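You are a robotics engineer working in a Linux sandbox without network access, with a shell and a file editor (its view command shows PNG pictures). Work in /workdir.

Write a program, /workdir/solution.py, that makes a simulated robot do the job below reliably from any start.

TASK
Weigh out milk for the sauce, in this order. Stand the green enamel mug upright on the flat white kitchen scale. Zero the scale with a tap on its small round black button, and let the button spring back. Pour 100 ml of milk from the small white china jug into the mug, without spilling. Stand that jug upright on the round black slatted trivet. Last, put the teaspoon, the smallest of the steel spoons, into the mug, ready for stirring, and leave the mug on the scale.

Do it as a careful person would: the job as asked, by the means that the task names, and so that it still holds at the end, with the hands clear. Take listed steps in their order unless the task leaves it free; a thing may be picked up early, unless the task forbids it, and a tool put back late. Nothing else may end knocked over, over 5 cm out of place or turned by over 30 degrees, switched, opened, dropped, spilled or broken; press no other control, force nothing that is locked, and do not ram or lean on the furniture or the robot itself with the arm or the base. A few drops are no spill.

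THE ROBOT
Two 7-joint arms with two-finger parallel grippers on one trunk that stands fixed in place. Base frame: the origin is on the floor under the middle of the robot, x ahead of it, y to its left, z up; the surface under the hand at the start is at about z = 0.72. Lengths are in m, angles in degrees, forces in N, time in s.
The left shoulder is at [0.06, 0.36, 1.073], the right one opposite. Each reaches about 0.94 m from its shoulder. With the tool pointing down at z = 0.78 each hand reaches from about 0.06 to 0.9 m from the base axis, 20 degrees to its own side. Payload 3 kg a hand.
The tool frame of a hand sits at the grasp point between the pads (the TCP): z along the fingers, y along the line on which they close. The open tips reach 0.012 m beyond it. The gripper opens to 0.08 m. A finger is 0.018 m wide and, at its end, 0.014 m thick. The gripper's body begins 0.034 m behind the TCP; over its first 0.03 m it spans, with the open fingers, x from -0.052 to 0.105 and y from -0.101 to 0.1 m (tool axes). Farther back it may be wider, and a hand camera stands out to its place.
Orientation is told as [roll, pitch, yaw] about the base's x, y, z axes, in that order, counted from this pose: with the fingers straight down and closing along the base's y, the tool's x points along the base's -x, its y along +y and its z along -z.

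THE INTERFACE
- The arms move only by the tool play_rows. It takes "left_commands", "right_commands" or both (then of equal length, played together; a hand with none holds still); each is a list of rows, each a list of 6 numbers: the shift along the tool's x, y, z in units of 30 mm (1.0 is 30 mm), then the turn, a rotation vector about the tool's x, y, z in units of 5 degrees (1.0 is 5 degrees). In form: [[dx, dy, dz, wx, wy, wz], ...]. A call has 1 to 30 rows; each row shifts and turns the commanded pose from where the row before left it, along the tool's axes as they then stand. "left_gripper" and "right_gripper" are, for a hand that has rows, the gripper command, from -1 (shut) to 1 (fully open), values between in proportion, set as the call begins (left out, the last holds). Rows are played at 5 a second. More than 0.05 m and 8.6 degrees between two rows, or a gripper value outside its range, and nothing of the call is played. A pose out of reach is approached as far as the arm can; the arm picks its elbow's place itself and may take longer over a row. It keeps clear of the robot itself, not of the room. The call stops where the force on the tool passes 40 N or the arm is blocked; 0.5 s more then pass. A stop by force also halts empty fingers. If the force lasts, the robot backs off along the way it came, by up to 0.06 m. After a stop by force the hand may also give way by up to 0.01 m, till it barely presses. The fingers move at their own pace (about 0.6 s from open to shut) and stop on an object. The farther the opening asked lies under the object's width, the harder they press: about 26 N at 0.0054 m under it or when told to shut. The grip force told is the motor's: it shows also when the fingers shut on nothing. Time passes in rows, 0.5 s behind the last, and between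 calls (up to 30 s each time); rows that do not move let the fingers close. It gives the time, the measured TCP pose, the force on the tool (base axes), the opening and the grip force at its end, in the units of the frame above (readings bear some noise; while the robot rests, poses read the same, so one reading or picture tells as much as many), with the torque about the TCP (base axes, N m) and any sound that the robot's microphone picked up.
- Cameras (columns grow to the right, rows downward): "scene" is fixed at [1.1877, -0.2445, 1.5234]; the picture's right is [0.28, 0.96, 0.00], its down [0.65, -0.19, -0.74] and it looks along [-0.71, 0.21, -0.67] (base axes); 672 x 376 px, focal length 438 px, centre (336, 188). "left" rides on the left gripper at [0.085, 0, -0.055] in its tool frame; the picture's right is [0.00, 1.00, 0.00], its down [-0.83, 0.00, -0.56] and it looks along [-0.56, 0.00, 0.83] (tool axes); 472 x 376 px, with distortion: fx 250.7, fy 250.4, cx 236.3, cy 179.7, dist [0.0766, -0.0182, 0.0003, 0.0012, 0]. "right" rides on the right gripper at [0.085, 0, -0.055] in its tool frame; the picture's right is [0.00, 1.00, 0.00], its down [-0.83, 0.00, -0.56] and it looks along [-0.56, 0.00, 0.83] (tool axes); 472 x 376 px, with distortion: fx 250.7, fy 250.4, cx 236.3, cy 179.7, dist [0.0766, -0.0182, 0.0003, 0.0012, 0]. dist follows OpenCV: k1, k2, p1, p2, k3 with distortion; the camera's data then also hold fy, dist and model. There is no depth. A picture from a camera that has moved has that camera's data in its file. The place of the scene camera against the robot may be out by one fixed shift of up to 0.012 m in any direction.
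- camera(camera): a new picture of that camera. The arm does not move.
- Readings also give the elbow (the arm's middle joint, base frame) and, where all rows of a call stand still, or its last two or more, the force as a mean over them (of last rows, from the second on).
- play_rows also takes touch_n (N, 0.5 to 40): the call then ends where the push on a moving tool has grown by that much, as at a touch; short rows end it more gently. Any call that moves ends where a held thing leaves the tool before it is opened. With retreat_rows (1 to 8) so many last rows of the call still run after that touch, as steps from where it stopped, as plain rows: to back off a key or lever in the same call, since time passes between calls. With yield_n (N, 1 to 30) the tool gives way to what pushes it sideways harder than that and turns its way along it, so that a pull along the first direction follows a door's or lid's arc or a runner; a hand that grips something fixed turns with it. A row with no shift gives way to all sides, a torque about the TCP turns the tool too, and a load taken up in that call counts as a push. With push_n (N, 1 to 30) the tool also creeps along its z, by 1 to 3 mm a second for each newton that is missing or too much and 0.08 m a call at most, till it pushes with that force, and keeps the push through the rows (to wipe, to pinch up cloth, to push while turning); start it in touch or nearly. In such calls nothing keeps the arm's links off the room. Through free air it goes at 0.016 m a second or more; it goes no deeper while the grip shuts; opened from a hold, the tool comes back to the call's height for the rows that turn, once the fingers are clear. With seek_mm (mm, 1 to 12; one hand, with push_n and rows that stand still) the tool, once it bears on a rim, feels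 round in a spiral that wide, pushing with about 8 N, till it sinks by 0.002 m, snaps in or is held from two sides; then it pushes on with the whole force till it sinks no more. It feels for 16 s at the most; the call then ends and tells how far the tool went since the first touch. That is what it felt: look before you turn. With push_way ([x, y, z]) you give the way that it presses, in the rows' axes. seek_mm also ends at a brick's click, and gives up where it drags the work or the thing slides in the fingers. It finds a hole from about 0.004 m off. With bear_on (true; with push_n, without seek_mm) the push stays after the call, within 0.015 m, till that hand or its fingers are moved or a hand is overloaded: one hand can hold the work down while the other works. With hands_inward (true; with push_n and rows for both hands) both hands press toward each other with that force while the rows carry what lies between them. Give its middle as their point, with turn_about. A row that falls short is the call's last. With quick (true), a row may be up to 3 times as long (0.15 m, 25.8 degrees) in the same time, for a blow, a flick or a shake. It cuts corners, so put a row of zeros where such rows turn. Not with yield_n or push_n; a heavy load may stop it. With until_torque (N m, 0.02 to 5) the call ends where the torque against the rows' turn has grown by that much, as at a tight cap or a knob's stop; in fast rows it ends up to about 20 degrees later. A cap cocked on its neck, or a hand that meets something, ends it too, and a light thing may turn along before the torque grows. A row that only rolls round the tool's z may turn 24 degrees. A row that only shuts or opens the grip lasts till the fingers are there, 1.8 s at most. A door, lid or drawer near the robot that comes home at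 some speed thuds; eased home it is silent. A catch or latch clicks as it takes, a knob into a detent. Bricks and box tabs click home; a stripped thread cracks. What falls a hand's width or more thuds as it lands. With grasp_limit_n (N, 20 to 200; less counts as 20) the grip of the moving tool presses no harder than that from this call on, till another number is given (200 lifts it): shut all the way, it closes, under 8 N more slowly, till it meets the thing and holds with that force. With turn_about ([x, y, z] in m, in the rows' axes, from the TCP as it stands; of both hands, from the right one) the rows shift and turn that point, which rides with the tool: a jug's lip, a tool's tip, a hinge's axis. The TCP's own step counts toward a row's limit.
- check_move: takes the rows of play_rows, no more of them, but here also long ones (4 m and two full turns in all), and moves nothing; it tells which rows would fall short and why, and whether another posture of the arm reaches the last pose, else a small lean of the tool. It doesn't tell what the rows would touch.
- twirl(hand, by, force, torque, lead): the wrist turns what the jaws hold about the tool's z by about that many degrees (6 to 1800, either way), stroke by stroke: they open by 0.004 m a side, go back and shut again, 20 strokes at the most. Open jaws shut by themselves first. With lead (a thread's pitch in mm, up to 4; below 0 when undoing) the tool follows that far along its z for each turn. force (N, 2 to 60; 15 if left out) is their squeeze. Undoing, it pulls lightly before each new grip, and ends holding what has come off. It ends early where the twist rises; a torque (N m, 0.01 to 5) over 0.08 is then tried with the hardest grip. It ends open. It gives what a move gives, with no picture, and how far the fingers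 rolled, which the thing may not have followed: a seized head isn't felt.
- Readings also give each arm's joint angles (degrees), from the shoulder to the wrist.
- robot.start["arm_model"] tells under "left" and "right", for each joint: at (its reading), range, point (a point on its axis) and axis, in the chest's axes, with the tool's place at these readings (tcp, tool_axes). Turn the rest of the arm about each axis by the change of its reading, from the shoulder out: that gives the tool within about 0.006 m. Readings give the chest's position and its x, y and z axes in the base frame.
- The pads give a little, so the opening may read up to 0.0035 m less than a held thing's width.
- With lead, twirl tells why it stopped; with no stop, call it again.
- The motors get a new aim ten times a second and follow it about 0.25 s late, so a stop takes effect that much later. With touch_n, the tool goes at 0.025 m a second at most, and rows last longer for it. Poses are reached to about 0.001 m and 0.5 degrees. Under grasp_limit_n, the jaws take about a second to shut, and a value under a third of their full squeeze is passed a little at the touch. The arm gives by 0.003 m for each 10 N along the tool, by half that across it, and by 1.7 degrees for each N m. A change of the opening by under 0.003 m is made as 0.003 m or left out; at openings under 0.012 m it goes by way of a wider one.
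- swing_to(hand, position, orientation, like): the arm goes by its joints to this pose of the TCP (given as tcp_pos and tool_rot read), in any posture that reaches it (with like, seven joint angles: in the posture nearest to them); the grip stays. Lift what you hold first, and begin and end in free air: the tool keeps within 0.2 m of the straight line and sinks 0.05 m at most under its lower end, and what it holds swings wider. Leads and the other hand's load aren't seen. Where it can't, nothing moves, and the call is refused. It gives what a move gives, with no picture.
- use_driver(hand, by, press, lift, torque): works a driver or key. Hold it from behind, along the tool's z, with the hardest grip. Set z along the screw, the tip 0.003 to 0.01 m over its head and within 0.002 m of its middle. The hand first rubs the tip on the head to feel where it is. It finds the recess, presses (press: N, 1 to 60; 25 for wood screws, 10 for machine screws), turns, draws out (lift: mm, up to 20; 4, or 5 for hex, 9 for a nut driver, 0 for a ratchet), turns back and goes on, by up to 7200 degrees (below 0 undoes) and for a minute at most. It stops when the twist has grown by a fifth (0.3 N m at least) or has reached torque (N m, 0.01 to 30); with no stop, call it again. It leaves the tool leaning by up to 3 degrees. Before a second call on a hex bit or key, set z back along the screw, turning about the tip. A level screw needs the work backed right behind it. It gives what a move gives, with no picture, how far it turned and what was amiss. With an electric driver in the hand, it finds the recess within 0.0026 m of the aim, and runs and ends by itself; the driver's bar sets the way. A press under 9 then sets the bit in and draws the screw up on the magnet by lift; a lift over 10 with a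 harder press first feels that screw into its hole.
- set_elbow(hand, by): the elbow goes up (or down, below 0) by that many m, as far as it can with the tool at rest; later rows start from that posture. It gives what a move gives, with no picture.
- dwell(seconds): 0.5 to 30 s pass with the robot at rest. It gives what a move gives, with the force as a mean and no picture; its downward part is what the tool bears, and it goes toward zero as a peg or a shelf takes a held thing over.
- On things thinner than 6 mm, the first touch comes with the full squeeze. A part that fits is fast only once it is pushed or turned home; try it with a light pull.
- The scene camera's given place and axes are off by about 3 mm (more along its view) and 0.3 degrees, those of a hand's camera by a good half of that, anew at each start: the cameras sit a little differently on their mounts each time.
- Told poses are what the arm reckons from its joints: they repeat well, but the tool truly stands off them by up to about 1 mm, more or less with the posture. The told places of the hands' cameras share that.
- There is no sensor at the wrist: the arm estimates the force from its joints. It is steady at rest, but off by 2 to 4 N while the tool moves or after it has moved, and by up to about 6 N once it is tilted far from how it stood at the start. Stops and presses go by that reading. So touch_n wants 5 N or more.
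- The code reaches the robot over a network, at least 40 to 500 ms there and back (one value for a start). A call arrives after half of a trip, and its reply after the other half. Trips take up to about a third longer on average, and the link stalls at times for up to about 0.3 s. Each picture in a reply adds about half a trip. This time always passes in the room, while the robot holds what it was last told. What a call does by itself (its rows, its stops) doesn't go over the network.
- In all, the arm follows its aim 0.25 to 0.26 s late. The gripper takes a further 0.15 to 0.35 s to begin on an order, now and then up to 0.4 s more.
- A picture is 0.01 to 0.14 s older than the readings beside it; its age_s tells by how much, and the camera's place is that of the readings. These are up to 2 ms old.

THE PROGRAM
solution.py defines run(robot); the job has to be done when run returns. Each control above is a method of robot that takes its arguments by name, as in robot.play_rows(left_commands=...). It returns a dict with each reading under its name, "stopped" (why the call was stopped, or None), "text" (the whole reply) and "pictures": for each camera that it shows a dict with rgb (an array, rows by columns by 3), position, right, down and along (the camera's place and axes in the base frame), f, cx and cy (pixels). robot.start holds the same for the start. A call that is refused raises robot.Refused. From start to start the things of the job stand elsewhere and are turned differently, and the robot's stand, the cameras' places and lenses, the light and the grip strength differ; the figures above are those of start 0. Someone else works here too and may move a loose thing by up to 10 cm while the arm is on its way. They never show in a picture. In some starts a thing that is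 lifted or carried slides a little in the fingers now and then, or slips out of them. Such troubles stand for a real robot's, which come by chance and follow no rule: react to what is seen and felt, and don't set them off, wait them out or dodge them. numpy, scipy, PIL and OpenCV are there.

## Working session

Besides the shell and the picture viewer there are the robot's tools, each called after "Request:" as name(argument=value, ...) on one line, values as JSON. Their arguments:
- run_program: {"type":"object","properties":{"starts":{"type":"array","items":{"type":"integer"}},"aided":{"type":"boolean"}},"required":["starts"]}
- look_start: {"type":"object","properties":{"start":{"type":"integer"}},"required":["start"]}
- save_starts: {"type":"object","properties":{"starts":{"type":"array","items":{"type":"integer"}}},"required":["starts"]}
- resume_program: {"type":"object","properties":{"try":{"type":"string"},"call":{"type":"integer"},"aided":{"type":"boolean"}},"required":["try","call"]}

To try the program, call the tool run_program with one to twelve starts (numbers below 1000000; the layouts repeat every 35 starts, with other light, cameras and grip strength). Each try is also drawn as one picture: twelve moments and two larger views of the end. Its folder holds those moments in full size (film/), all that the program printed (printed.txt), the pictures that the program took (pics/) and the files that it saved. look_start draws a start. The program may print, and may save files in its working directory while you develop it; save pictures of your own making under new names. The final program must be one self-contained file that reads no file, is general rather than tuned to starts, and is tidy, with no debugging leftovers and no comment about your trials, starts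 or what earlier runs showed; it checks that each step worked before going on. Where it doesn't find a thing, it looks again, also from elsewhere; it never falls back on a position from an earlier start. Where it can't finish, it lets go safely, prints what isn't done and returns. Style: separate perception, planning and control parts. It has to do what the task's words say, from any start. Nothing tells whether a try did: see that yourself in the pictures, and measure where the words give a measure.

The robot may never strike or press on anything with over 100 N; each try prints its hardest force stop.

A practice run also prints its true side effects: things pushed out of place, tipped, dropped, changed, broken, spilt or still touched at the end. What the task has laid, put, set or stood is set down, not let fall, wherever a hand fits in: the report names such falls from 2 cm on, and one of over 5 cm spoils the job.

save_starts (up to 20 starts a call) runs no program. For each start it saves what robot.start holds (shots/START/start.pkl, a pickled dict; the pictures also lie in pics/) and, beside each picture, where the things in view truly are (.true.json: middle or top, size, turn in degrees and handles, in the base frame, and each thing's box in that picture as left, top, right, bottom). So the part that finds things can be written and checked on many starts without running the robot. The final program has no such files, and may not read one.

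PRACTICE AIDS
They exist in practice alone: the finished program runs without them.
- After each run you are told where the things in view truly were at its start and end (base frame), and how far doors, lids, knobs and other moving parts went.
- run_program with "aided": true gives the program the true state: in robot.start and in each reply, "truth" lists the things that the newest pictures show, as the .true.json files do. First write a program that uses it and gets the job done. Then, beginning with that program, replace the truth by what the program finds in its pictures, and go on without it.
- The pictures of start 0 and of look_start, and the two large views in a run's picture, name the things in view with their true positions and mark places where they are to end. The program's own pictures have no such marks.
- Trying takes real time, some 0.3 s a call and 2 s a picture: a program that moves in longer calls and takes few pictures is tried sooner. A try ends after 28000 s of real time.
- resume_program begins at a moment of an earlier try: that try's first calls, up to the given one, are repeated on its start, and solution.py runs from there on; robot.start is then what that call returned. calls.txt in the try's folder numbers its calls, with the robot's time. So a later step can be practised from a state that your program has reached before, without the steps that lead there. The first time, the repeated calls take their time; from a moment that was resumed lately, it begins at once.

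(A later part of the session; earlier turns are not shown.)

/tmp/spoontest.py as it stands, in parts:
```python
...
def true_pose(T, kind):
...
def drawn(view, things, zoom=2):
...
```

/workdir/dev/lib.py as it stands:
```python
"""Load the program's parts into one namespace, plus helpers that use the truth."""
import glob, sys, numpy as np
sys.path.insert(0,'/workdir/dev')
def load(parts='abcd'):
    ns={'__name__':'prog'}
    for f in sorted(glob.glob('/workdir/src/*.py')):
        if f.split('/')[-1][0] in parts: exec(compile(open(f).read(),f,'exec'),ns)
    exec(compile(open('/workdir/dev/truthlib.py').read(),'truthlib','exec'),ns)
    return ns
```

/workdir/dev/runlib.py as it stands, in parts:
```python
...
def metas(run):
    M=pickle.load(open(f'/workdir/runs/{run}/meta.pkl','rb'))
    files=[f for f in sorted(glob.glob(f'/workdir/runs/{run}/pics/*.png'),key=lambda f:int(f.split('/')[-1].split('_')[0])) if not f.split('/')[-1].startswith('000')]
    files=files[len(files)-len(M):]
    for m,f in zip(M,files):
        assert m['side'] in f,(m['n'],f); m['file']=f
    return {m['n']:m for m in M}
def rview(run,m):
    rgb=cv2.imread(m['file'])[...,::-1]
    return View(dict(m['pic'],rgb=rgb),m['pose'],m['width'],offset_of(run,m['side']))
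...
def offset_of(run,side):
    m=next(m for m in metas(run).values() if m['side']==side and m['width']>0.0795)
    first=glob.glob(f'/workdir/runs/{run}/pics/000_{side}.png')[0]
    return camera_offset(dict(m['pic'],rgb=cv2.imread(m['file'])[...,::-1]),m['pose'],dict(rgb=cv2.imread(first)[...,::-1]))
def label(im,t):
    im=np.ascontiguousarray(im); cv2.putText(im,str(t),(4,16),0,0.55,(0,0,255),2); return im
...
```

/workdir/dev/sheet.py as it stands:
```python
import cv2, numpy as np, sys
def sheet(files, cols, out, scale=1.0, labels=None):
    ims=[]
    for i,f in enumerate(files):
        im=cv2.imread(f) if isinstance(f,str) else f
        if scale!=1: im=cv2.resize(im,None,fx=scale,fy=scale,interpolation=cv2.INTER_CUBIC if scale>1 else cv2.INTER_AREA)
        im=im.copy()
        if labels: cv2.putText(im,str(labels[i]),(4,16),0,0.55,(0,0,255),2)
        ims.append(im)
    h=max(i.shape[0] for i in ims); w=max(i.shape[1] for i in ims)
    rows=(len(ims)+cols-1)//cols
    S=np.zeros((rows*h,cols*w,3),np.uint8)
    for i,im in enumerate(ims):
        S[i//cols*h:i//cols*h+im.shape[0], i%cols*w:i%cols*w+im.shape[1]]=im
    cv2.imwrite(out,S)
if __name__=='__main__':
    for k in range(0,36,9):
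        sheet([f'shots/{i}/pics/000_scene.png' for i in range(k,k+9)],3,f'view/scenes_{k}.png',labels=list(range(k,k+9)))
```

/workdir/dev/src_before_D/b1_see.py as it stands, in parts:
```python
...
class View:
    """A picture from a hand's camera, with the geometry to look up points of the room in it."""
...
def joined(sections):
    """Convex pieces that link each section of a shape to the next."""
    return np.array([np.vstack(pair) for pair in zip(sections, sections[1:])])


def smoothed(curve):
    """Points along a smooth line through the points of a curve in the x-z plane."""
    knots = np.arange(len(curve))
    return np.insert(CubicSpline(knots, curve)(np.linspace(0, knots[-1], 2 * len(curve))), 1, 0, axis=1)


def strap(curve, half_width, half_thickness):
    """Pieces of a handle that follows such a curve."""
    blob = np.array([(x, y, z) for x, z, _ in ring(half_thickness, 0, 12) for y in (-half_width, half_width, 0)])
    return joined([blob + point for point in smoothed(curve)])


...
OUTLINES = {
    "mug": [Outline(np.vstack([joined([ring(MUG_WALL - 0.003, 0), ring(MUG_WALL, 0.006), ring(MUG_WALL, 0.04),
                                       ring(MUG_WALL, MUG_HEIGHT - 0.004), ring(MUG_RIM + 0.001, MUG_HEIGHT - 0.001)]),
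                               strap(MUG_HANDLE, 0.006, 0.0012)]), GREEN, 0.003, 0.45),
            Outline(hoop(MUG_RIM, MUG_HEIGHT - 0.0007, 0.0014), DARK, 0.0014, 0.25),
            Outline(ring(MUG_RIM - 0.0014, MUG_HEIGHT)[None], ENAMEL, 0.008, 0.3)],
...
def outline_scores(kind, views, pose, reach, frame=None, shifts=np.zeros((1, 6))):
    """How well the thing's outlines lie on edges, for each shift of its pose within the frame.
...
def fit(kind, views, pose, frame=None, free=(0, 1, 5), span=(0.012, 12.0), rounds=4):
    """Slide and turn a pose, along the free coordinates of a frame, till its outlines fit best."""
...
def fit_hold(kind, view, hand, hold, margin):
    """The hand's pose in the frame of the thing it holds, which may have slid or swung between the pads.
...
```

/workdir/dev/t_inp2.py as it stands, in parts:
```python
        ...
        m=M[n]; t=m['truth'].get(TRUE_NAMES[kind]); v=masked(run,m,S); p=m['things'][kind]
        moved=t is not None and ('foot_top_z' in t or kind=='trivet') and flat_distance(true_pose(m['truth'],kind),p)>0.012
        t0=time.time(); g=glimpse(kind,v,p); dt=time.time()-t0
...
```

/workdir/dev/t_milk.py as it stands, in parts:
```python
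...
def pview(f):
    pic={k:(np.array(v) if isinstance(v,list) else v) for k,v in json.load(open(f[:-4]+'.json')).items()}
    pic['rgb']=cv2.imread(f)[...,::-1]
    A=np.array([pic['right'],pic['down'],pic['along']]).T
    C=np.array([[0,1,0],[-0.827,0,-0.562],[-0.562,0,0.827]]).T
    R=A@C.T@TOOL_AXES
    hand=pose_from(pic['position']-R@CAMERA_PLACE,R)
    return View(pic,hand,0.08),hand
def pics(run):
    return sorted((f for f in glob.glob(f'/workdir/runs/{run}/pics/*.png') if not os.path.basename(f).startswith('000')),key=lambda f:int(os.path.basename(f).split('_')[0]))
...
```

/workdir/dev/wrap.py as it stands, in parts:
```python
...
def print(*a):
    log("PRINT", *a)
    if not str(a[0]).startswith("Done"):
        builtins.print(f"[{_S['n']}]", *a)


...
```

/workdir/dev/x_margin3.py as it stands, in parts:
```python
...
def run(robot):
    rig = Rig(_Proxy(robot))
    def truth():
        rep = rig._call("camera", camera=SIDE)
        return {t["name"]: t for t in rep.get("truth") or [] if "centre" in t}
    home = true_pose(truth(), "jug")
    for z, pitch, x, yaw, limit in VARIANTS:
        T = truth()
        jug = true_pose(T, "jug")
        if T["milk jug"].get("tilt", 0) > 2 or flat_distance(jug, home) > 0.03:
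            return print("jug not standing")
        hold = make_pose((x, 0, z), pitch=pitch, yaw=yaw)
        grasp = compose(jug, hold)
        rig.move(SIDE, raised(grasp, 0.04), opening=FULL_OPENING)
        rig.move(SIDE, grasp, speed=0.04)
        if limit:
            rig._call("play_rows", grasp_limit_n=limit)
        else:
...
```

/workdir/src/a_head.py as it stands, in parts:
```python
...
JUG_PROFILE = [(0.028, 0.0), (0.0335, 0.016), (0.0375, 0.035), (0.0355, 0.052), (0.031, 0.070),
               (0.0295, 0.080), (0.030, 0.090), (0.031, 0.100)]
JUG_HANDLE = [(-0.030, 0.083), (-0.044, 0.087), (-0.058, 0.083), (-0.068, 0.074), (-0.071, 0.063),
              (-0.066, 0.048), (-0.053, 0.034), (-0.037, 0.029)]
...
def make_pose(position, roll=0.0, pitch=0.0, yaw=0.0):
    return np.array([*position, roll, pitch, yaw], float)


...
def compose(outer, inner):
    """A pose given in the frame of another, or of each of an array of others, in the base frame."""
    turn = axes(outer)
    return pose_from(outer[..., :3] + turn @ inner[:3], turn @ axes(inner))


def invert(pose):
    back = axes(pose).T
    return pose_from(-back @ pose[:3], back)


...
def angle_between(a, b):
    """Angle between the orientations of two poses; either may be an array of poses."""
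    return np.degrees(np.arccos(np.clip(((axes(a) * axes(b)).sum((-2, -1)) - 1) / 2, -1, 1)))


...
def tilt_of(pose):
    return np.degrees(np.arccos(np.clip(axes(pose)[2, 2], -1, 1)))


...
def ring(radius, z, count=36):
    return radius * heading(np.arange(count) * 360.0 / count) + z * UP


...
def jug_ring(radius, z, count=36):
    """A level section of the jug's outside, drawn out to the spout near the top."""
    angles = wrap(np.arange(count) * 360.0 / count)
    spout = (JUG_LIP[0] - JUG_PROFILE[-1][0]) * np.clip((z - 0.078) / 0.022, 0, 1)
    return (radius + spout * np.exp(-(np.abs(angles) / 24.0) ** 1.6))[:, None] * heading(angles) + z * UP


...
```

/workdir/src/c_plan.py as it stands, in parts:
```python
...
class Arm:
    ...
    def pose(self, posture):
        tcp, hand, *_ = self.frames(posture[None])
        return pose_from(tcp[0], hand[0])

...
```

View /workdir/view/a.png

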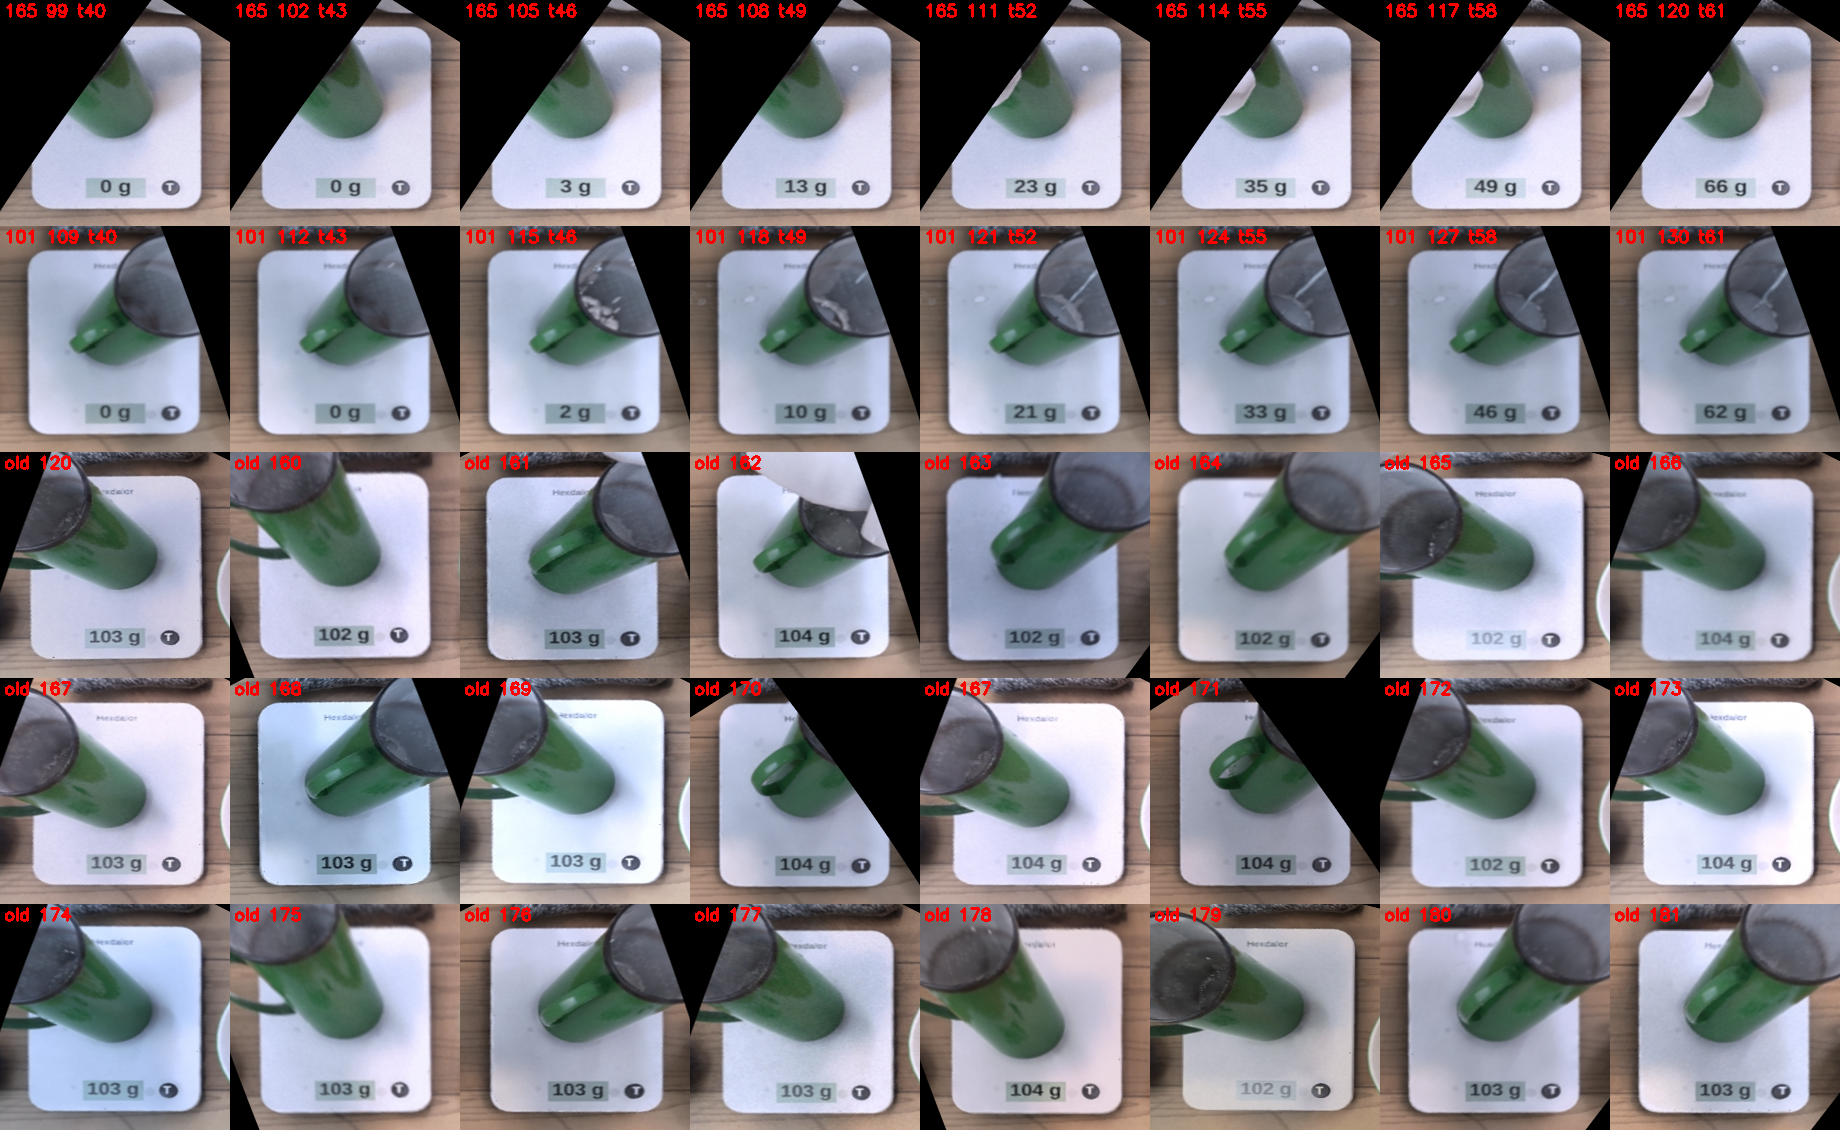

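```bash
cd /workdir/dev; cat > t_swing3.py <<'E'
from t_milk import *
run='039_start165'; side='left'
def load(f):
    pic={a:(np.array(v) if isinstance(v,list) else v) for a,v in json.load(open(f[:-4]+'.json')).items()}; pic['rgb']=cv2.imread(f)[...,::-1]; return pic
off=offset_of('029_start165','left'); out=[]
for f in pics(run):
    if side not in f: continue
    _,hand=pview(f)
    if 38<tilt_of(hand)<42 and abs(hand[3])>18:
        hold=make_pose((0,0,0.086),yaw=34*np.sign(hand[3]))
        s=fit_hold('jug',View(load(f),hand,0.06,off),hand,hold,0.15)
        d=compose(invert(hold),s.pose); out.append(f'{d[4]:.0f}({s.score:.2f})')
    elif out: print(*out); out=[]
E
OMP_NUM_THREADS=1 python t_swing3.py; grep -h "HOLD jug 0.[0-4]" -B1 ../runs/040_*/log.txt | cut -c1-200
```

```text
-0(0.76) -0(0.77) 0(0.76) 0(0.76) -0(0.75) 4(0.65) 5(0.63)
-0(0.61) 0(0.62) 2(0.62) 16(0.62) 17(0.63) 17(0.61) 17(0.62)
-0(0.70) -0(0.70) 10(0.58) 10(0.58) 10(0.59) 10(0.60) 10(0.57)
1(0.62) 1(0.63) 26(0.42)
-0(0.67) -0(0.67) 0(0.67) -0(0.66) -0(0.64) 0(0.63) -0(0.60)
[ 75  178.5] camera left
[ 75  178.5]   HOLD jug 0.4 [  0.      0.      0.086   0.      0.    -34.   ] err [0.  0.  0.8] [-0.1  0.3  0. ] tilt 0
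--
[149  256.3] camera left
[149  256.3]   HOLD jug 0.37 [ -0.      0.      0.086   0.     -0.    -34.   ] err [-0.2 -0.3  0.1] [-0.2  0.9  0.2] tilt 1
--
[152  257.7] camera right
[152  257.7]   HOLD jug 0.45 [ -0.     -0.      0.086  -0.     -0.    -34.   ] err [-1.  -0.5  1.7] [-0.3  0.2  0.1] tilt 0
```

```bash
cd /workdir/dev; cat > t_fp2.py <<'E'
from runlib import *
ims=[]
for d in sorted(sum([glob.glob(f'/workdir/runs/{p}*') for p in sys.argv[1:]],[])):
    run=d.split('/')[-1]; M=metas(run); out=[]
    for k,m in M.items():
        if not (m['load'] and m['load'][1]=='jug' and m['side']==m['load'][0]) or tilt_of(m['pose'])>27 or m['width']<0.05: continue
        v=rview(run,m); looks=m['load'][4]; hand=m['pose']
        raw=outline_scores('jug',[v],compose(hand,invert(looks)),0.002)[0]
        if raw>0.6: continue
        s=fit_hold('jug',v,hand,looks,-1); dlt=compose(invert(looks),s.pose)
        out.append(f'{k}: {raw:.2f}->{s.score:.2f} ({np.linalg.norm(s.pose[:3]-looks[:3])*1000:.0f}mm {angle_between(s.pose,looks):.0f}d)')
        if raw<0.4 and len(ims)<8: ims.append(label(drawn(v,[('jug',compose(hand,invert(looks)))],1),f'{run[9:]} {k}'))
    print(run,' | '.join(out))
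sheet(ims,4,'/workdir/view/a.png')
E
OMP_NUM_THREADS=1 python t_fp2.py 040_
```

```text
040_start1002 79: 0.55->0.55 (1mm 0d) | 148: 0.53->0.53 (3mm 5d) | 150: 0.53->0.51 (1mm 0d) | 155: 0.57->0.56 (1mm 1d)
040_start101 85: 0.48->0.48 (1mm 0d) | 93: 0.59->0.59 (1mm 1d) | 151: 0.57->0.58 (0mm 1d) | 153: 0.40->0.41 (0mm 0d)
040_start130 75: 0.56->0.56 (1mm 1d) | 146: 0.56->0.49 (0mm 1d)
040_start142 82: 0.57->0.57 (1mm 1d) | 85: 0.57->0.58 (1mm 0d) | 140: 0.59->0.56 (1mm 1d) | 142: 0.60->0.57 (1mm 0d)
040_start163 76: 0.48->0.46 (1mm 1d) | 81: 0.53->0.58 (1mm 3d) | 84: 0.54->0.58 (1mm 3d) | 136: 0.55->0.55 (2mm 1d) | 138: 0.35->0.37 (2mm 0d)
040_start165 75: 0.25->0.29 (1mm 1d) | 80: 0.36->0.47 (3mm 5d) | 147: 0.39->0.48 (1mm 3d) | 149: 0.22->0.33 (15mm 17d) | 154: 0.51->0.55 (1mm 0d) | 156: 0.52->0.57 (3mm 3d) | 157: 0.52->0.56 (1mm 1d)
040_start94 84: 0.38->0.42 (3mm 2d) | 89: 0.59->0.64 (2mm 5d) | 92: 0.59->0.62 (0mm 0d) | 150: 0.53->0.57 (2mm 5d) | 152: 0.32->0.33 (2mm 2d)
040_start99 87: 0.55->0.59 (1mm 1d) | 92: 0.53->0.53 (2mm 1d) | 95: 0.60->0.63 (1mm 0d) | 150: 0.53->0.52 (2mm 2d) | 152: 0.55->0.54 (1mm 1d)
```

View /workdir/view/a.png

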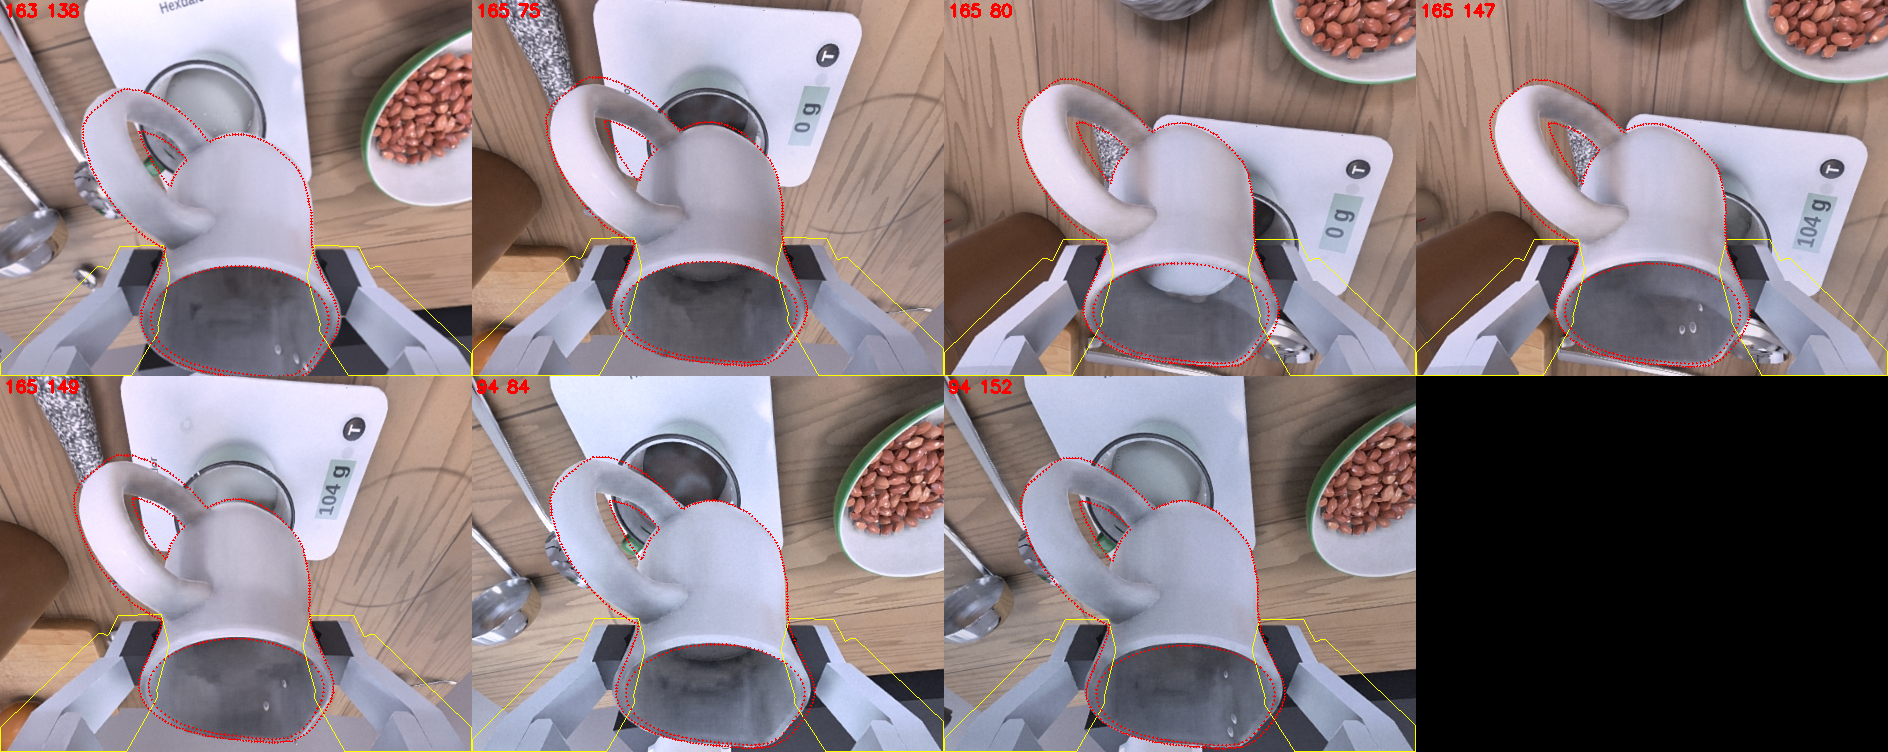

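```bash
cd /workdir/dev; cat > t_handle3.py <<'E'
from runlib import *
import runlib
def strap2(curve,w,t):
    blob=np.array([(x,y*w,z) for y in (-0.95,-0.6,0,0.6,0.95) for x,z,_ in ring(t*np.sqrt(1-y*y),0,12)])
    return joined([blob+p for p in smoothed(curve)])
body=[jug_ring(r,z) for r,z in JUG_PROFILE]
def model(handle):
    B=joined(body); n=max(B.shape[1],handle.shape[1])
    pad=lambda A:np.concatenate([A,np.repeat(A[:,:1],n-A.shape[1],1)],1)
    return np.vstack([pad(B),pad(handle)])
sets={'held34':[],'held0':[],'table':[]}
for p,name in (('040_','held34'),('030_','held0')):
    for d in sorted(glob.glob(f'/workdir/runs/{p}*'))[:8]:
        run=d.split('/')[-1]; M=metas(run)
        ks=[k for k,m in M.items() if m['load'] and m['load'][1]=='jug' and m['side']==m['load'][0] and m['width']>0.05]
        for k in ks[::5]: sets[name].append((rview(run,M[k]),compose(M[k]['pose'],invert(M[k]['load'][4]))))
        for k,m in M.items():
            t=m['truth'].get('milk jug')
            if t and not m['load'] and 'foot_top_z' in t and k in (ks[0]-3,ks[0]-5,ks[0]-7,5,6,8,11) : sets['table'].append((rview(run,m),true_pose(m['truth'],'jug')))
print({k:len(v) for k,v in sets.items()})
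O=OUTLINES['jug'][0]
for name,h in [('now',strap(JUG_HANDLE,0.006,0.0045))]+[((w,t),strap2(JUG_HANDLE,w,t)) for w,t in ((0.006,0.0045),(0.007,0.0045),(0.007,0.004),(0.0065,0.005))]:
    OUTLINES['jug'][0]=O._replace(pieces=model(h)); out=[]
    for k,S in sets.items():
        s=np.array([fit('jug',[v],p,span=(0.002,2.0),rounds=2).score if k=='table' else outline_scores('jug',[v],p,0.002)[0] for v,p in S])
        out.append(f'{k} mean {s.mean():.3f} p10 {np.percentile(s,10):.3f}')
    print(name,*out,flush=True)
E
OMP_NUM_THREADS=1 python t_handle3.py
```

```text
{'held34': 47, 'held0': 52, 'table': 96}
now held34 mean 0.635 p10 0.545 held0 mean 0.640 p10 0.519 table mean 0.777 p10 0.637
(0.006, 0.0045) held34 mean 0.654 p10 0.549 held0 mean 0.620 p10 0.477 table mean 0.771 p10 0.635
(0.007, 0.0045) held34 mean 0.687 p10 0.553 held0 mean 0.637 p10 0.523 table mean 0.781 p10 0.647
(0.007, 0.004) held34 mean 0.677 p10 0.550 held0 mean 0.634 p10 0.517 table mean 0.779 p10 0.647
(0.0065, 0.005) held34 mean 0.688 p10 0.572 held0 mean 0.635 p10 0.523 table mean 0.777 p10 0.643
```

```bash
cd /workdir && cat build.sh && ./build.sh final && wc -l solution.py && awk 'length>120' solution.py | head; python -m pyflakes solution.py 2>&1 | head; grep -nE "open\(|pickle|truth|debug|imwrite|np\.save|np\.load" solution.py | head
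```

```text
#!/bin/bash
# build.sh dev | final
cd /workdir
if [ "$1" = dev ]; then cat src/*.py dev/truthlib.py dev/wrap.py > solution.py; else cat src/*.py > solution.py; fi
python -c "import ast;ast.parse(open('solution.py').read())" && wc -l solution.py
1931 solution.py
1931 solution.py
python3.13: No module named pyflakes
```

```bash
cd /workdir && sed -n 1,420p solution.py
```

```text
"""Weigh out milk: mug onto the scale, tare, pour 100 ml, jug onto the trivet, teaspoon into the mug.

A pose is [x, y, z, roll, pitch, yaw] in the base frame, in metres and degrees. A thing's frame
sits in the middle of its foot with z up; x points to the mug's handle, the jug's spout, the
spoon's bowl and away from the scale's display. The hand's frame sits at the TCP with z toward
the wrist and the camera on its -x side.
"""
from collections import namedtuple
from contextlib import suppress
from functools import cache, partial
from itertools import product

import cv2
import numpy as np
from scipy import ndimage
from scipy.interpolate import CubicSpline, interp1d
from scipy.spatial import cKDTree
from scipy.spatial.transform import Rotation, Slerp

# ======================================================================================
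# Dimensions and geometry
# ======================================================================================

SIDES = ("left", "right")
TABLE = 0.72
MILK_GRAMS = 103  # 100 ml at 1.03 g/ml

MUG_WALL, MUG_RIM, MUG_HEIGHT, MUG_FLOOR = 0.040, 0.043, 0.080, 0.003
MUG_HANDLE = [(0.040, 0.066), (0.052, 0.070), (0.064, 0.067), (0.072, 0.057), (0.073, 0.047),
              (0.067, 0.035), (0.054, 0.026), (0.040, 0.023)]
JUG_PROFILE = [(0.028, 0.0), (0.0335, 0.016), (0.0375, 0.035), (0.0355, 0.052), (0.031, 0.070),
               (0.0295, 0.080), (0.030, 0.090), (0.031, 0.100)]
JUG_HANDLE = [(-0.030, 0.083), (-0.044, 0.087), (-0.058, 0.083), (-0.068, 0.074), (-0.071, 0.063),
              (-0.066, 0.048), (-0.053, 0.034), (-0.037, 0.029)]
JUG_LIP = np.array([0.040, 0.0, 0.100])
# Along the spoon: x, half width, height.
SPOON_PROFILE = np.array([
    (-0.070, 0.0030, 0.001), (-0.066, 0.0045, 0.001), (-0.045, 0.0040, 0.003), (-0.010, 0.0028, 0.009),
    (0.015, 0.0022, 0.013), (0.023, 0.0030, 0.012), (0.028, 0.0085, 0.012), (0.036, 0.0128, 0.012),
    (0.046, 0.0143, 0.012), (0.056, 0.0128, 0.012), (0.064, 0.0090, 0.012), (0.070, 0.0020, 0.012)])
SCALE_HALF, SCALE_CORNER, SCALE_HEIGHT = (0.110, 0.085), 0.018, 0.018
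SCALE_PAN = np.array([0.018, 0.0, SCALE_HEIGHT])
SCALE_BUTTON = np.array([-0.086, -0.055, SCALE_HEIGHT + 0.003])
SCALE_DISPLAY = np.array([-0.086, 0.0, SCALE_HEIGHT])
DISPLAY_HALF = (0.012, 0.030)
TRIVET_RADIUS, TRIVET_HEIGHT = 0.090, 0.018

TOOL_AXES = np.diag([-1.0, 1.0, -1.0])  # the robot's tool axes in the hand's frame
CAMERA_PLACE = np.array([-0.085, 0.0, 0.055])
CAMERA_SLANT = 34.2
FINGER_REACH = 0.012
FULL_OPENING = 0.08
UP = np.array([0.0, 0.0, 1.0])


class Setback(Exception):
    """Something is not as expected; the step is to be taken up again."""


class Unfinished(Exception):
    """A step cannot be completed."""


def make_pose(position, roll=0.0, pitch=0.0, yaw=0.0):
    return np.array([*position, roll, pitch, yaw], float)


def axes(pose):
    """Rotation matrices of one pose or of an array of poses."""
    angles = np.radians(np.asarray(pose)[..., 3:])
    (cr, cp, cy), (sr, sp, sy) = np.moveaxis(np.cos(angles), -1, 0), np.moveaxis(np.sin(angles), -1, 0)
    cells = [cy * cp, cy * sp * sr - sy * cr, cy * sp * cr + sy * sr,
             sy * cp, sy * sp * sr + cy * cr, sy * sp * cr - cy * sr,
             -sp, cp * sr, cp * cr]
    return np.stack(cells, -1).reshape(angles.shape[:-1] + (3, 3))


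def pose_from(position, matrix):
    angles = [np.arctan2(matrix[..., 2, 1], matrix[..., 2, 2]), -np.arcsin(np.clip(matrix[..., 2, 0], -1, 1)),
              np.arctan2(matrix[..., 1, 0], matrix[..., 0, 0])]
    return np.concatenate([position, np.degrees(np.stack(angles, -1))], -1)


def to_world(pose, points):
    return np.asarray(points) @ axes(pose).T + pose[:3]


def compose(outer, inner):
    """A pose given in the frame of another, or of each of an array of others, in the base frame."""
    turn = axes(outer)
    return pose_from(outer[..., :3] + turn @ inner[:3], turn @ axes(inner))


def invert(pose):
    back = axes(pose).T
    return pose_from(-back @ pose[:3], back)


def raised(pose, by):
    return pose + [0, 0, by, 0, 0, 0]


def at_height(pose, z):
    return raised(pose, z - pose[2])


def at_yaw(pose, yaw):
    return np.r_[pose[:5], yaw]


def wrap(angle):
    return (angle + 180.0) % 360.0 - 180.0


def heading(angle):
    angle = np.radians(angle)
    return np.stack([np.cos(angle), np.sin(angle), np.zeros_like(angle)], -1)


def bearing(vector):
    return np.degrees(np.arctan2(vector[1], vector[0]))


def flat_distance(a, b):
    return np.hypot(a[0] - b[0], a[1] - b[1])


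def angle_between(a, b):
    """Angle between the orientations of two poses; either may be an array of poses."""
    return np.degrees(np.arccos(np.clip(((axes(a) * axes(b)).sum((-2, -1)) - 1) / 2, -1, 1)))


def near(a, b, distance, angle):
    return np.linalg.norm(a[:3] - b[:3]) <= distance and angle_between(a, b) <= angle


def tilt_of(pose):
    return np.degrees(np.arccos(np.clip(axes(pose)[2, 2], -1, 1)))


def unwrapped(poses):
    """The poses as an array in which each angle follows the one before it the short way."""
    path = np.array(poses, float)
    path[1:, 3:] = path[0, 3:] + np.cumsum(wrap(np.diff(path[:, 3:], axis=0)), axis=0)
    return path


def ring(radius, z, count=36):
    return radius * heading(np.arange(count) * 360.0 / count) + z * UP


def box_points(xs, ys, zs, spacing=0.008):
    """Points that cover the sides and the underside of a box."""
    ticks = [np.linspace(a, b, int(np.ceil(abs(b - a) / spacing)) + 1) for a, b in (xs, ys, zs)]
    points = np.array(list(product(*ticks)))
    return points[np.isin(points[:, 0], xs) | np.isin(points[:, 1], ys) | (points[:, 2] == zs[0])]


@cache
def finger_points(opening):
    inner = opening / 2
    one = np.vstack([box_points((-0.009, 0.009), (inner, inner + 0.014), (-FINGER_REACH, 0.012)),
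                     box_points((-0.011, 0.011), (inner + 0.002, inner + 0.026), (0.016, 0.035))])
    return np.vstack([one, one * [1, -1, 1]])


def jug_ring(radius, z, count=36):
    """A level section of the jug's outside, drawn out to the spout near the top."""
    angles = wrap(np.arange(count) * 360.0 / count)
    spout = (JUG_LIP[0] - JUG_PROFILE[-1][0]) * np.clip((z - 0.078) / 0.022, 0, 1)
    return (radius + spout * np.exp(-(np.abs(angles) / 24.0) ** 1.6))[:, None] * heading(angles) + z * UP


def handle_points(curve, half_width):
    return np.array([(x, y, z) for x, z in curve for y in (-half_width, half_width)])


HAND_BODY = np.vstack([box_points((-0.031, 0.031), (-0.103, 0.103), (0.035, 0.105), 0.012),
                       box_points((0.031, 0.052), (-0.021, 0.021), (0.043, 0.081)),
                       box_points((-0.106, -0.068), (-0.016, 0.016), (0.036, 0.082), 0.012),
                       box_points((-0.068, -0.031), (-0.006, 0.006), (0.062, 0.095), 0.012),
                       ring(0.05, 0.14, 12), ring(0.055, 0.2, 12)])
# The solid parts of each thing that is carried, as points in its own frame.
SOLIDS = {
    "mug": np.vstack([ring(MUG_WALL, 0), ring(MUG_RIM, MUG_HEIGHT), handle_points(MUG_HANDLE, 0.008)]),
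    "jug": np.vstack([jug_ring(np.interp(z, *np.array(JUG_PROFILE).T[::-1]), z, 24)
                      for z in np.linspace(0, 0.1, 15)] + [handle_points(JUG_HANDLE, 0.008)]),
    "spoon": np.vstack([SPOON_PROFILE * [1, side, 1] for side in (-1, 1)] + [[0.046, 0, 0]]),
}

# Discs (x, y, radius, height) that cover each thing, seen from above.
FOOTPRINTS = {
    "mug": [(0, 0, MUG_RIM, MUG_HEIGHT), (0.050, 0, 0.012, 0.074), (0.066, 0, 0.012, 0.07)],
    "jug": [(0, 0, 0.039, 0.1), (-0.046, 0, 0.012, 0.092), (-0.064, 0, 0.012, 0.087)],
    "spoon": [(x, 0, 0.008, 0.012) for x in np.arange(-0.065, 0.03, 0.01)] + [(0.048, 0, 0.02, 0.014)],
    "scale": [(x, y, 0.043, SCALE_HEIGHT) for x in np.linspace(-0.074, 0.074, 5) for y in (-0.048, 0, 0.048)],
    "trivet": [(0, 0, TRIVET_RADIUS, TRIVET_HEIGHT)],
}
# Discs (radius, height over the thing's foot) that cover a carried thing and the hand, seen from below.
UNDERSIDES = {
    "mug": [(0.045, 0), (0.08, 0.02), (0.12, 0.045), (0.15, 0.085)],
    "jug": [(0.042, 0), (0.078, 0.024), (0.115, 0.115)],
    "spoon": [(0.08, 0), (0.155, 0.025)],
}


# ======================================================================================
# Perception
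# ======================================================================================

class View:
    """A picture from a hand's camera, with the geometry to look up points of the room in it."""

    def __init__(self, picture, hand, opening, camera_offset=(0, 0, 0)):
        self.origin = picture["position"] + axes(hand) @ camera_offset
        self.axes = np.array([picture[name] for name in ("right", "down", "along")], float)
        self.focal = np.array([picture["f"], picture.get("fy", picture["f"])], float)
        self.centre = np.array([picture["cx"], picture["cy"]], float) - 0.5
        self.lens = [float(k) for k in picture.get("dist", np.zeros(5))]
        self.rgb = np.asarray(picture["rgb"], np.float32)
        red, green, blue = np.moveaxis(np.log(cv2.GaussianBlur(self.rgb, (0, 0), 0.6) + 6), 2, 0)
        shown = np.ones(red.shape, np.float32)
        for side, piece in product((1, -1), FINGER_PIECES):
            corners = self.project(to_world(hand, (piece + [0, opening / 2, 0]) * [1, side, 1]))
            cv2.fillConvexPoly(shown, cv2.convexHull(corners.round().astype(np.int32)), 0)
        # Coolness, greenness and lightness; their differences do not depend on the light's colour.
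        self.tones = np.dstack([blue - red, green - (red + blue) / 2, (red + green + blue) / 3,
                                cv2.erode(shown, np.ones((5, 5)))])
        self.wood = self._find_wood()

    def _find_wood(self):
        """Mask of the bare table top, which is the warmest of the tones that cover much of it."""
        tones = self.sample(self.tones, Relief.places[60:150:2, 40:260:2] + TABLE * UP).reshape(-1, 4)
        tones = tones if tones[:, 3].sum() > 600 else self.tones[::4, ::4].reshape(-1, 4)
        tones = tones[tones[:, 3] > 0.999]
        typical = np.median(tones[np.abs(tones[:, 0] - np.percentile(tones[:, 0], 30)) < 0.07], axis=0)
        cool, green, light, _ = np.moveaxis(cv2.GaussianBlur(self.tones, (0, 0), 0.7) - typical, 2, 0)
        return ((cool > -0.24) & (cool < 0.14) & (np.abs(green) < 0.07) & (light > -0.9)).astype(np.float32)

    def project(self, points):
        local = ((points - self.origin) @ self.axes.T).astype(np.float32)
        x, y = np.moveaxis(np.clip(local[..., :2] / np.maximum(local[..., 2:], 1e-3), -1.3, 1.3), -1, 0)
        k1, k2, p1, p2, k3 = self.lens
        rr = x * x + y * y
        gain = 1 + rr * (k1 + rr * (k2 + rr * k3)) + 2 * (p1 * y + p2 * x)
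        return (np.stack([x * gain + p2 * rr, y * gain + p1 * rr], -1) * self.focal + self.centre).astype(np.float32)

    def sample(self, image, points):
        """The image's values at a two-dimensional array of points; zero outside the picture."""
        return cv2.remap(image, self.project(points), None, cv2.INTER_LINEAR)

    def silhouette(self, things, balls=()):
        """Mask of the pixels that the things and the balls (centre, radius) cover, with a margin."""
        shapes = [to_world(pose, outline.pieces) for kind, pose in things.items() for outline in OUTLINES[kind]]
        shapes += [[centre + radius * BALL] for centre, radius in balls
                   if (centre - self.origin) @ self.axes[2] > radius]
        mask = np.zeros(self.wood.shape, np.uint8)
        for shape in shapes:
            for piece in self.project(np.array(shape)):
                cv2.fillConvexPoly(mask, cv2.convexHull(piece.round().astype(np.int32)), 1)
        return cv2.dilate(mask, np.ones((9, 9))) > 0

    def hide(self, things, balls=()):
        """Leave what the things and the balls cover out of all further look-ups."""
        self.tones[self.silhouette(things, balls), 3] = 0

    def verdicts(self, things):
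        """For each pixel: -1 for bare table, 1 for clutter, 0 for the fingers and the known things."""
        other = ndimage.binary_opening(self.wood < 0.5, np.ones((2, 2)))
        other |= ndimage.binary_fill_holes(ndimage.binary_closing(other, iterations=2))
        return (np.where(other, ~self.silhouette(things), -1) * (self.tones[..., 3] > 0.5)).astype(np.float32)

    def pixel_size(self, point):
        return np.linalg.norm(point[:3] - self.origin) / self.focal[0]

    def outline(self, pieces, spacing):
        """Points on the outline of a union of convex pieces, and the outward directions there."""
        local = (pieces - self.origin) @ self.axes.T
        depth = np.maximum(local[..., 2], 0.01)
        flat = np.clip(local[..., :2] / depth[..., None], -3, 3)
        low, high = np.clip([flat.min((0, 1)), flat.max((0, 1))], -1.1, 1.1)
        zoom = 400 / max((high - low).max(), 0.01)
        canvas = np.zeros((408, 408), np.uint8)
        for piece in ((flat - low) * zoom + 4) * 16:
            cv2.fillConvexPoly(canvas, cv2.convexHull(piece.astype(np.int32)), 1, shift=4)
        step = max(2, int(spacing / depth.mean() * zoom))
        found = [np.zeros((0, 4))]
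        for chain in cv2.findContours(canvas, cv2.RETR_LIST, cv2.CHAIN_APPROX_NONE)[0]:
            chain = chain[:, 0]
            along = (np.roll(chain, -4, 0) - np.roll(chain, 4, 0))[::step]
            if len(chain) > 30:
                found.append(np.c_[(chain[::step] - 4) / zoom + low, -along[:, 1], along[:, 0]])
        found = np.vstack(found)
        nearest = cKDTree(flat.reshape(-1, 2)).query(found[:, :2])[1]
        points = np.c_[found[:, :2], np.ones(len(found))] * depth.reshape(-1, 1)[nearest]
        outward = found[:, 2:] / np.maximum(np.linalg.norm(found[:, 2:], axis=1, keepdims=True), 1e-6)
        return points @ self.axes + self.origin, outward @ self.axes[:2]


def disc(radius):
    return cv2.getStructuringElement(cv2.MORPH_ELLIPSE, (2 * radius + 1, 2 * radius + 1))


def rings(count, *sections):
    return np.vstack([ring(radius, z, count) for radius, z in sections])


def joined(sections):
    """Convex pieces that link each section of a shape to the next."""
    return np.array([np.vstack(pair) for pair in zip(sections, sections[1:])])


def smoothed(curve):
    """Points along a smooth line through the points of a curve in the x-z plane."""
    knots = np.arange(len(curve))
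    return np.insert(CubicSpline(knots, curve)(np.linspace(0, knots[-1], 2 * len(curve))), 1, 0, axis=1)


def strap(curve, half_width, half_thickness):
    """Pieces of a handle that follows such a curve."""
    blob = np.array([(x, y, z) for x, z, _ in ring(half_thickness, 0, 12) for y in (-half_width, half_width, 0)])
    return joined([blob + point for point in smoothed(curve)])


def slab(half, corner, low, high):
    arcs = ring(1, 0, 36) @ axes(make_pose((0, 0, 0), yaw=5)).T
    rim = corner * arcs + np.sign(arcs) * [half[0] - corner, half[1] - corner, 0]
    rim = np.vstack([np.linspace(a, b, 6, endpoint=False) for a, b in zip(rim, np.roll(rim, -1, 0))])
    return joined([rim + low * UP, rim + high * UP])


def hoop(radius, z, thickness):
    section = thickness * ring(1, 0, 12)[:, [0, 2, 1]] + [radius, 0, z]
    return joined([to_world(make_pose((0, 0, 0), yaw=yaw), section) for yaw in range(0, 361, 10)])


BALL = np.vstack([ring(np.sqrt(1 - z * z), z, 10) for z in (-0.9, -0.5, 0, 0.5, 0.9)])
OPEN_PAD = np.array(list(product((-0.0062, 0.0082), (0.0395, 0.0501), (-0.0118, 0.0047))))
FINGER_PIECES = [np.array(list(product((-0.009, 0.009), (0, 0.015), (-0.011, 0.012)))),
                 np.array([(x, y, z) for x in (-0.012, 0.012)
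                           for y, z in ((0, 0.008), (0.017, 0), (0.031, 0.035), (0.033, 0.07), (0.003, 0.07))])]

# How tones rise from outside an outline to inside it: weights of coolness, greenness, lightness.
PALE, DARK, GREEN, ENAMEL, STEEL, SHADED, GLASS = np.array(
    [(4, 0, 1.5), (1, 0, -4), (1, 7, -0.8), (3, -10, 1.5), (6, 0, 0), (0, 0, -6), (5, 10, -4)], float)

# An outline is that of some convex pieces, with the tone step across it, how deep inside that tone
# is probed, and its share of the score. A beacon has pairs of points in and around a thing that
# serve from any side; tried on a grid of some spacing, it places the thing's anchor within the slack.
Outline = namedtuple("Outline", "pieces tone depth share")
Beacon = namedtuple("Beacon", "inside outside tone spacing slack")
OUTLINES = {
    "mug": [Outline(np.vstack([joined([ring(MUG_WALL - 0.003, 0), ring(MUG_WALL, 0.006), ring(MUG_WALL, 0.04),
                                       ring(MUG_WALL, MUG_HEIGHT - 0.004), ring(MUG_RIM + 0.001, MUG_HEIGHT - 0.001)]),
                               strap(MUG_HANDLE, 0.006, 0.0012)]), GREEN, 0.003, 0.45),
            Outline(hoop(MUG_RIM, MUG_HEIGHT - 0.0007, 0.0014), DARK, 0.0014, 0.25),
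            Outline(ring(MUG_RIM - 0.0014, MUG_HEIGHT)[None], ENAMEL, 0.008, 0.3)],
    "jug": [Outline(np.vstack([joined([jug_ring(radius, z) for radius, z in JUG_PROFILE]),
                               strap(JUG_HANDLE, 0.006, 0.0045)]), PALE, 0.004, 0.85),
            Outline(jug_ring(JUG_PROFILE[-1][0] - 0.003, 0.1)[None], SHADED, 0.002, 0.15)],
    "spoon": [Outline(joined([ring(1, 0, 8)[:, [2, 0, 1]] * [0, half, 0.001] + [x, 0, z] for x, half, z in part]),
                      STEEL, 0.002, 0.5) for part in (SPOON_PROFILE[:6], SPOON_PROFILE[5:])],
    "scale": [Outline(slab(SCALE_HALF, SCALE_CORNER, 0.004, SCALE_HEIGHT), PALE, 0.012, 0.76),
              Outline((SCALE_BUTTON + ring(0.009, -0.0005))[None], DARK, 0.002, 0.12),
              Outline(SCALE_DISPLAY + slab(DISPLAY_HALF, 0.001, 0, 0), GLASS, 0.002, 0.12)],
    "trivet": [Outline(joined([ring(TRIVET_RADIUS, z, 72) for z in (TRIVET_HEIGHT - 0.006, TRIVET_HEIGHT)]),
                       DARK, 0.006, 1.0)],
    "pads": [Outline(np.array([OPEN_PAD, OPEN_PAD * [1, -1, 1]]), SHADED / 2, 0.003, 1.0)],
}
BEACONS = {
    "mug": [Beacon(rings(12, (0.037, 0.008), (0.04, 0.04), (0.04, 0.065), (0.043, 0.079)),
                   rings(12, (0.062, 0.0), (0.062, 0.04), (0.062, 0.085), (0.03, 0.08)),
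                   np.array([1.5, 7.0, -1.5]), 0.008, 0.02),
            Beacon(rings(12, (0.043, 0.079), (0.043, 0.079)), rings(12, (0.037, 0.08), (0.049, 0.08)),
                   SHADED / 2, 0.003, 0.004)],
    "jug": [Beacon(rings(10, (0.026, 0.02), (0.026, 0.05), (0.026, 0.09)),
                   rings(10, (0.056, 0.0), (0.056, 0.05), (0.056, 0.11)), PALE, 0.008, 0.018)],
    "spoon": [Beacon(rings(12, (0.005, 0.01), (0.009, 0.01)), ring(0.029, 0.005, 24), STEEL, 0.005, 0.01)],
    "scale": [Beacon(rings(12, (0.04, 0.018), (0.072, 0.018)), ring(0.135, 0.0, 24), PALE, 0.008, 0.036)],
    "trivet": [Beacon(ring(0.084, 0.016, 24), ring(0.105, 0.0, 24), DARK, 0.008, 0.015)],
}
ANCHORS = {kind: np.array([0.046 * (kind == "spoon"), 0, 0]) for kind in BEACONS}
Sighting = namedtuple("Sighting", "score pose")
UNSEEN = Sighting(0.0, np.zeros(6))


def best_of(sightings):
    return max(sightings, key=lambda sighting: sighting.score)


def contrast(view, inside, outside, weights):
    """For each row of point pairs: summed agreement with the expected tone steps, and pairs seen."""
    inner, outer = view.sample(view.tones, inside), view.sample(view.tones, outside)
    seen = np.minimum(inner[..., 3], outer[..., 3]) > 0.999
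    return (np.tanh((inner - outer)[..., :3] @ weights) * seen).sum(-1), seen.sum(-1)


def outline_votes(kind, views, pose, reach, frame, shifts):
    """For each outline: its share, and for each shift its agreement and the part seen, in whole outlines."""
    turns = axes(frame) @ axes(shifts) @ axes(frame).T
    pivots = to_world(frame, shifts[:, :3])[:, None]
    for pieces, weights, depth, share in OUTLINES[kind]:
        votes, most = np.zeros((2, len(shifts))), 1
        for view in views:
            points, outward = view.outline(to_world(pose, pieces), max(0.002, reach / 2, 2.5 * view.pixel_size(pose)))
            if len(points):
                width = max(reach, 1.2 * view.pixel_size(pose))
                pair = [(points + by * outward - frame[:3]) @ turns.transpose(0, 2, 1) + pivots
                        for by in (-min(width, depth), width)]
                votes += contrast(view, *pair, weights)
                most = max(most, len(points))
        yield share, *votes / most


def outline_scores(kind, views, pose, reach, frame=None, shifts=np.zeros((1, 6))):
    """How well the thing's outlines lie on edges, for each shift of its pose within the frame.

    An outline is marked down if much of it is out of view.
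    """
    votes = outline_votes(kind, views, pose, reach, pose if frame is None else frame, shifts)
```

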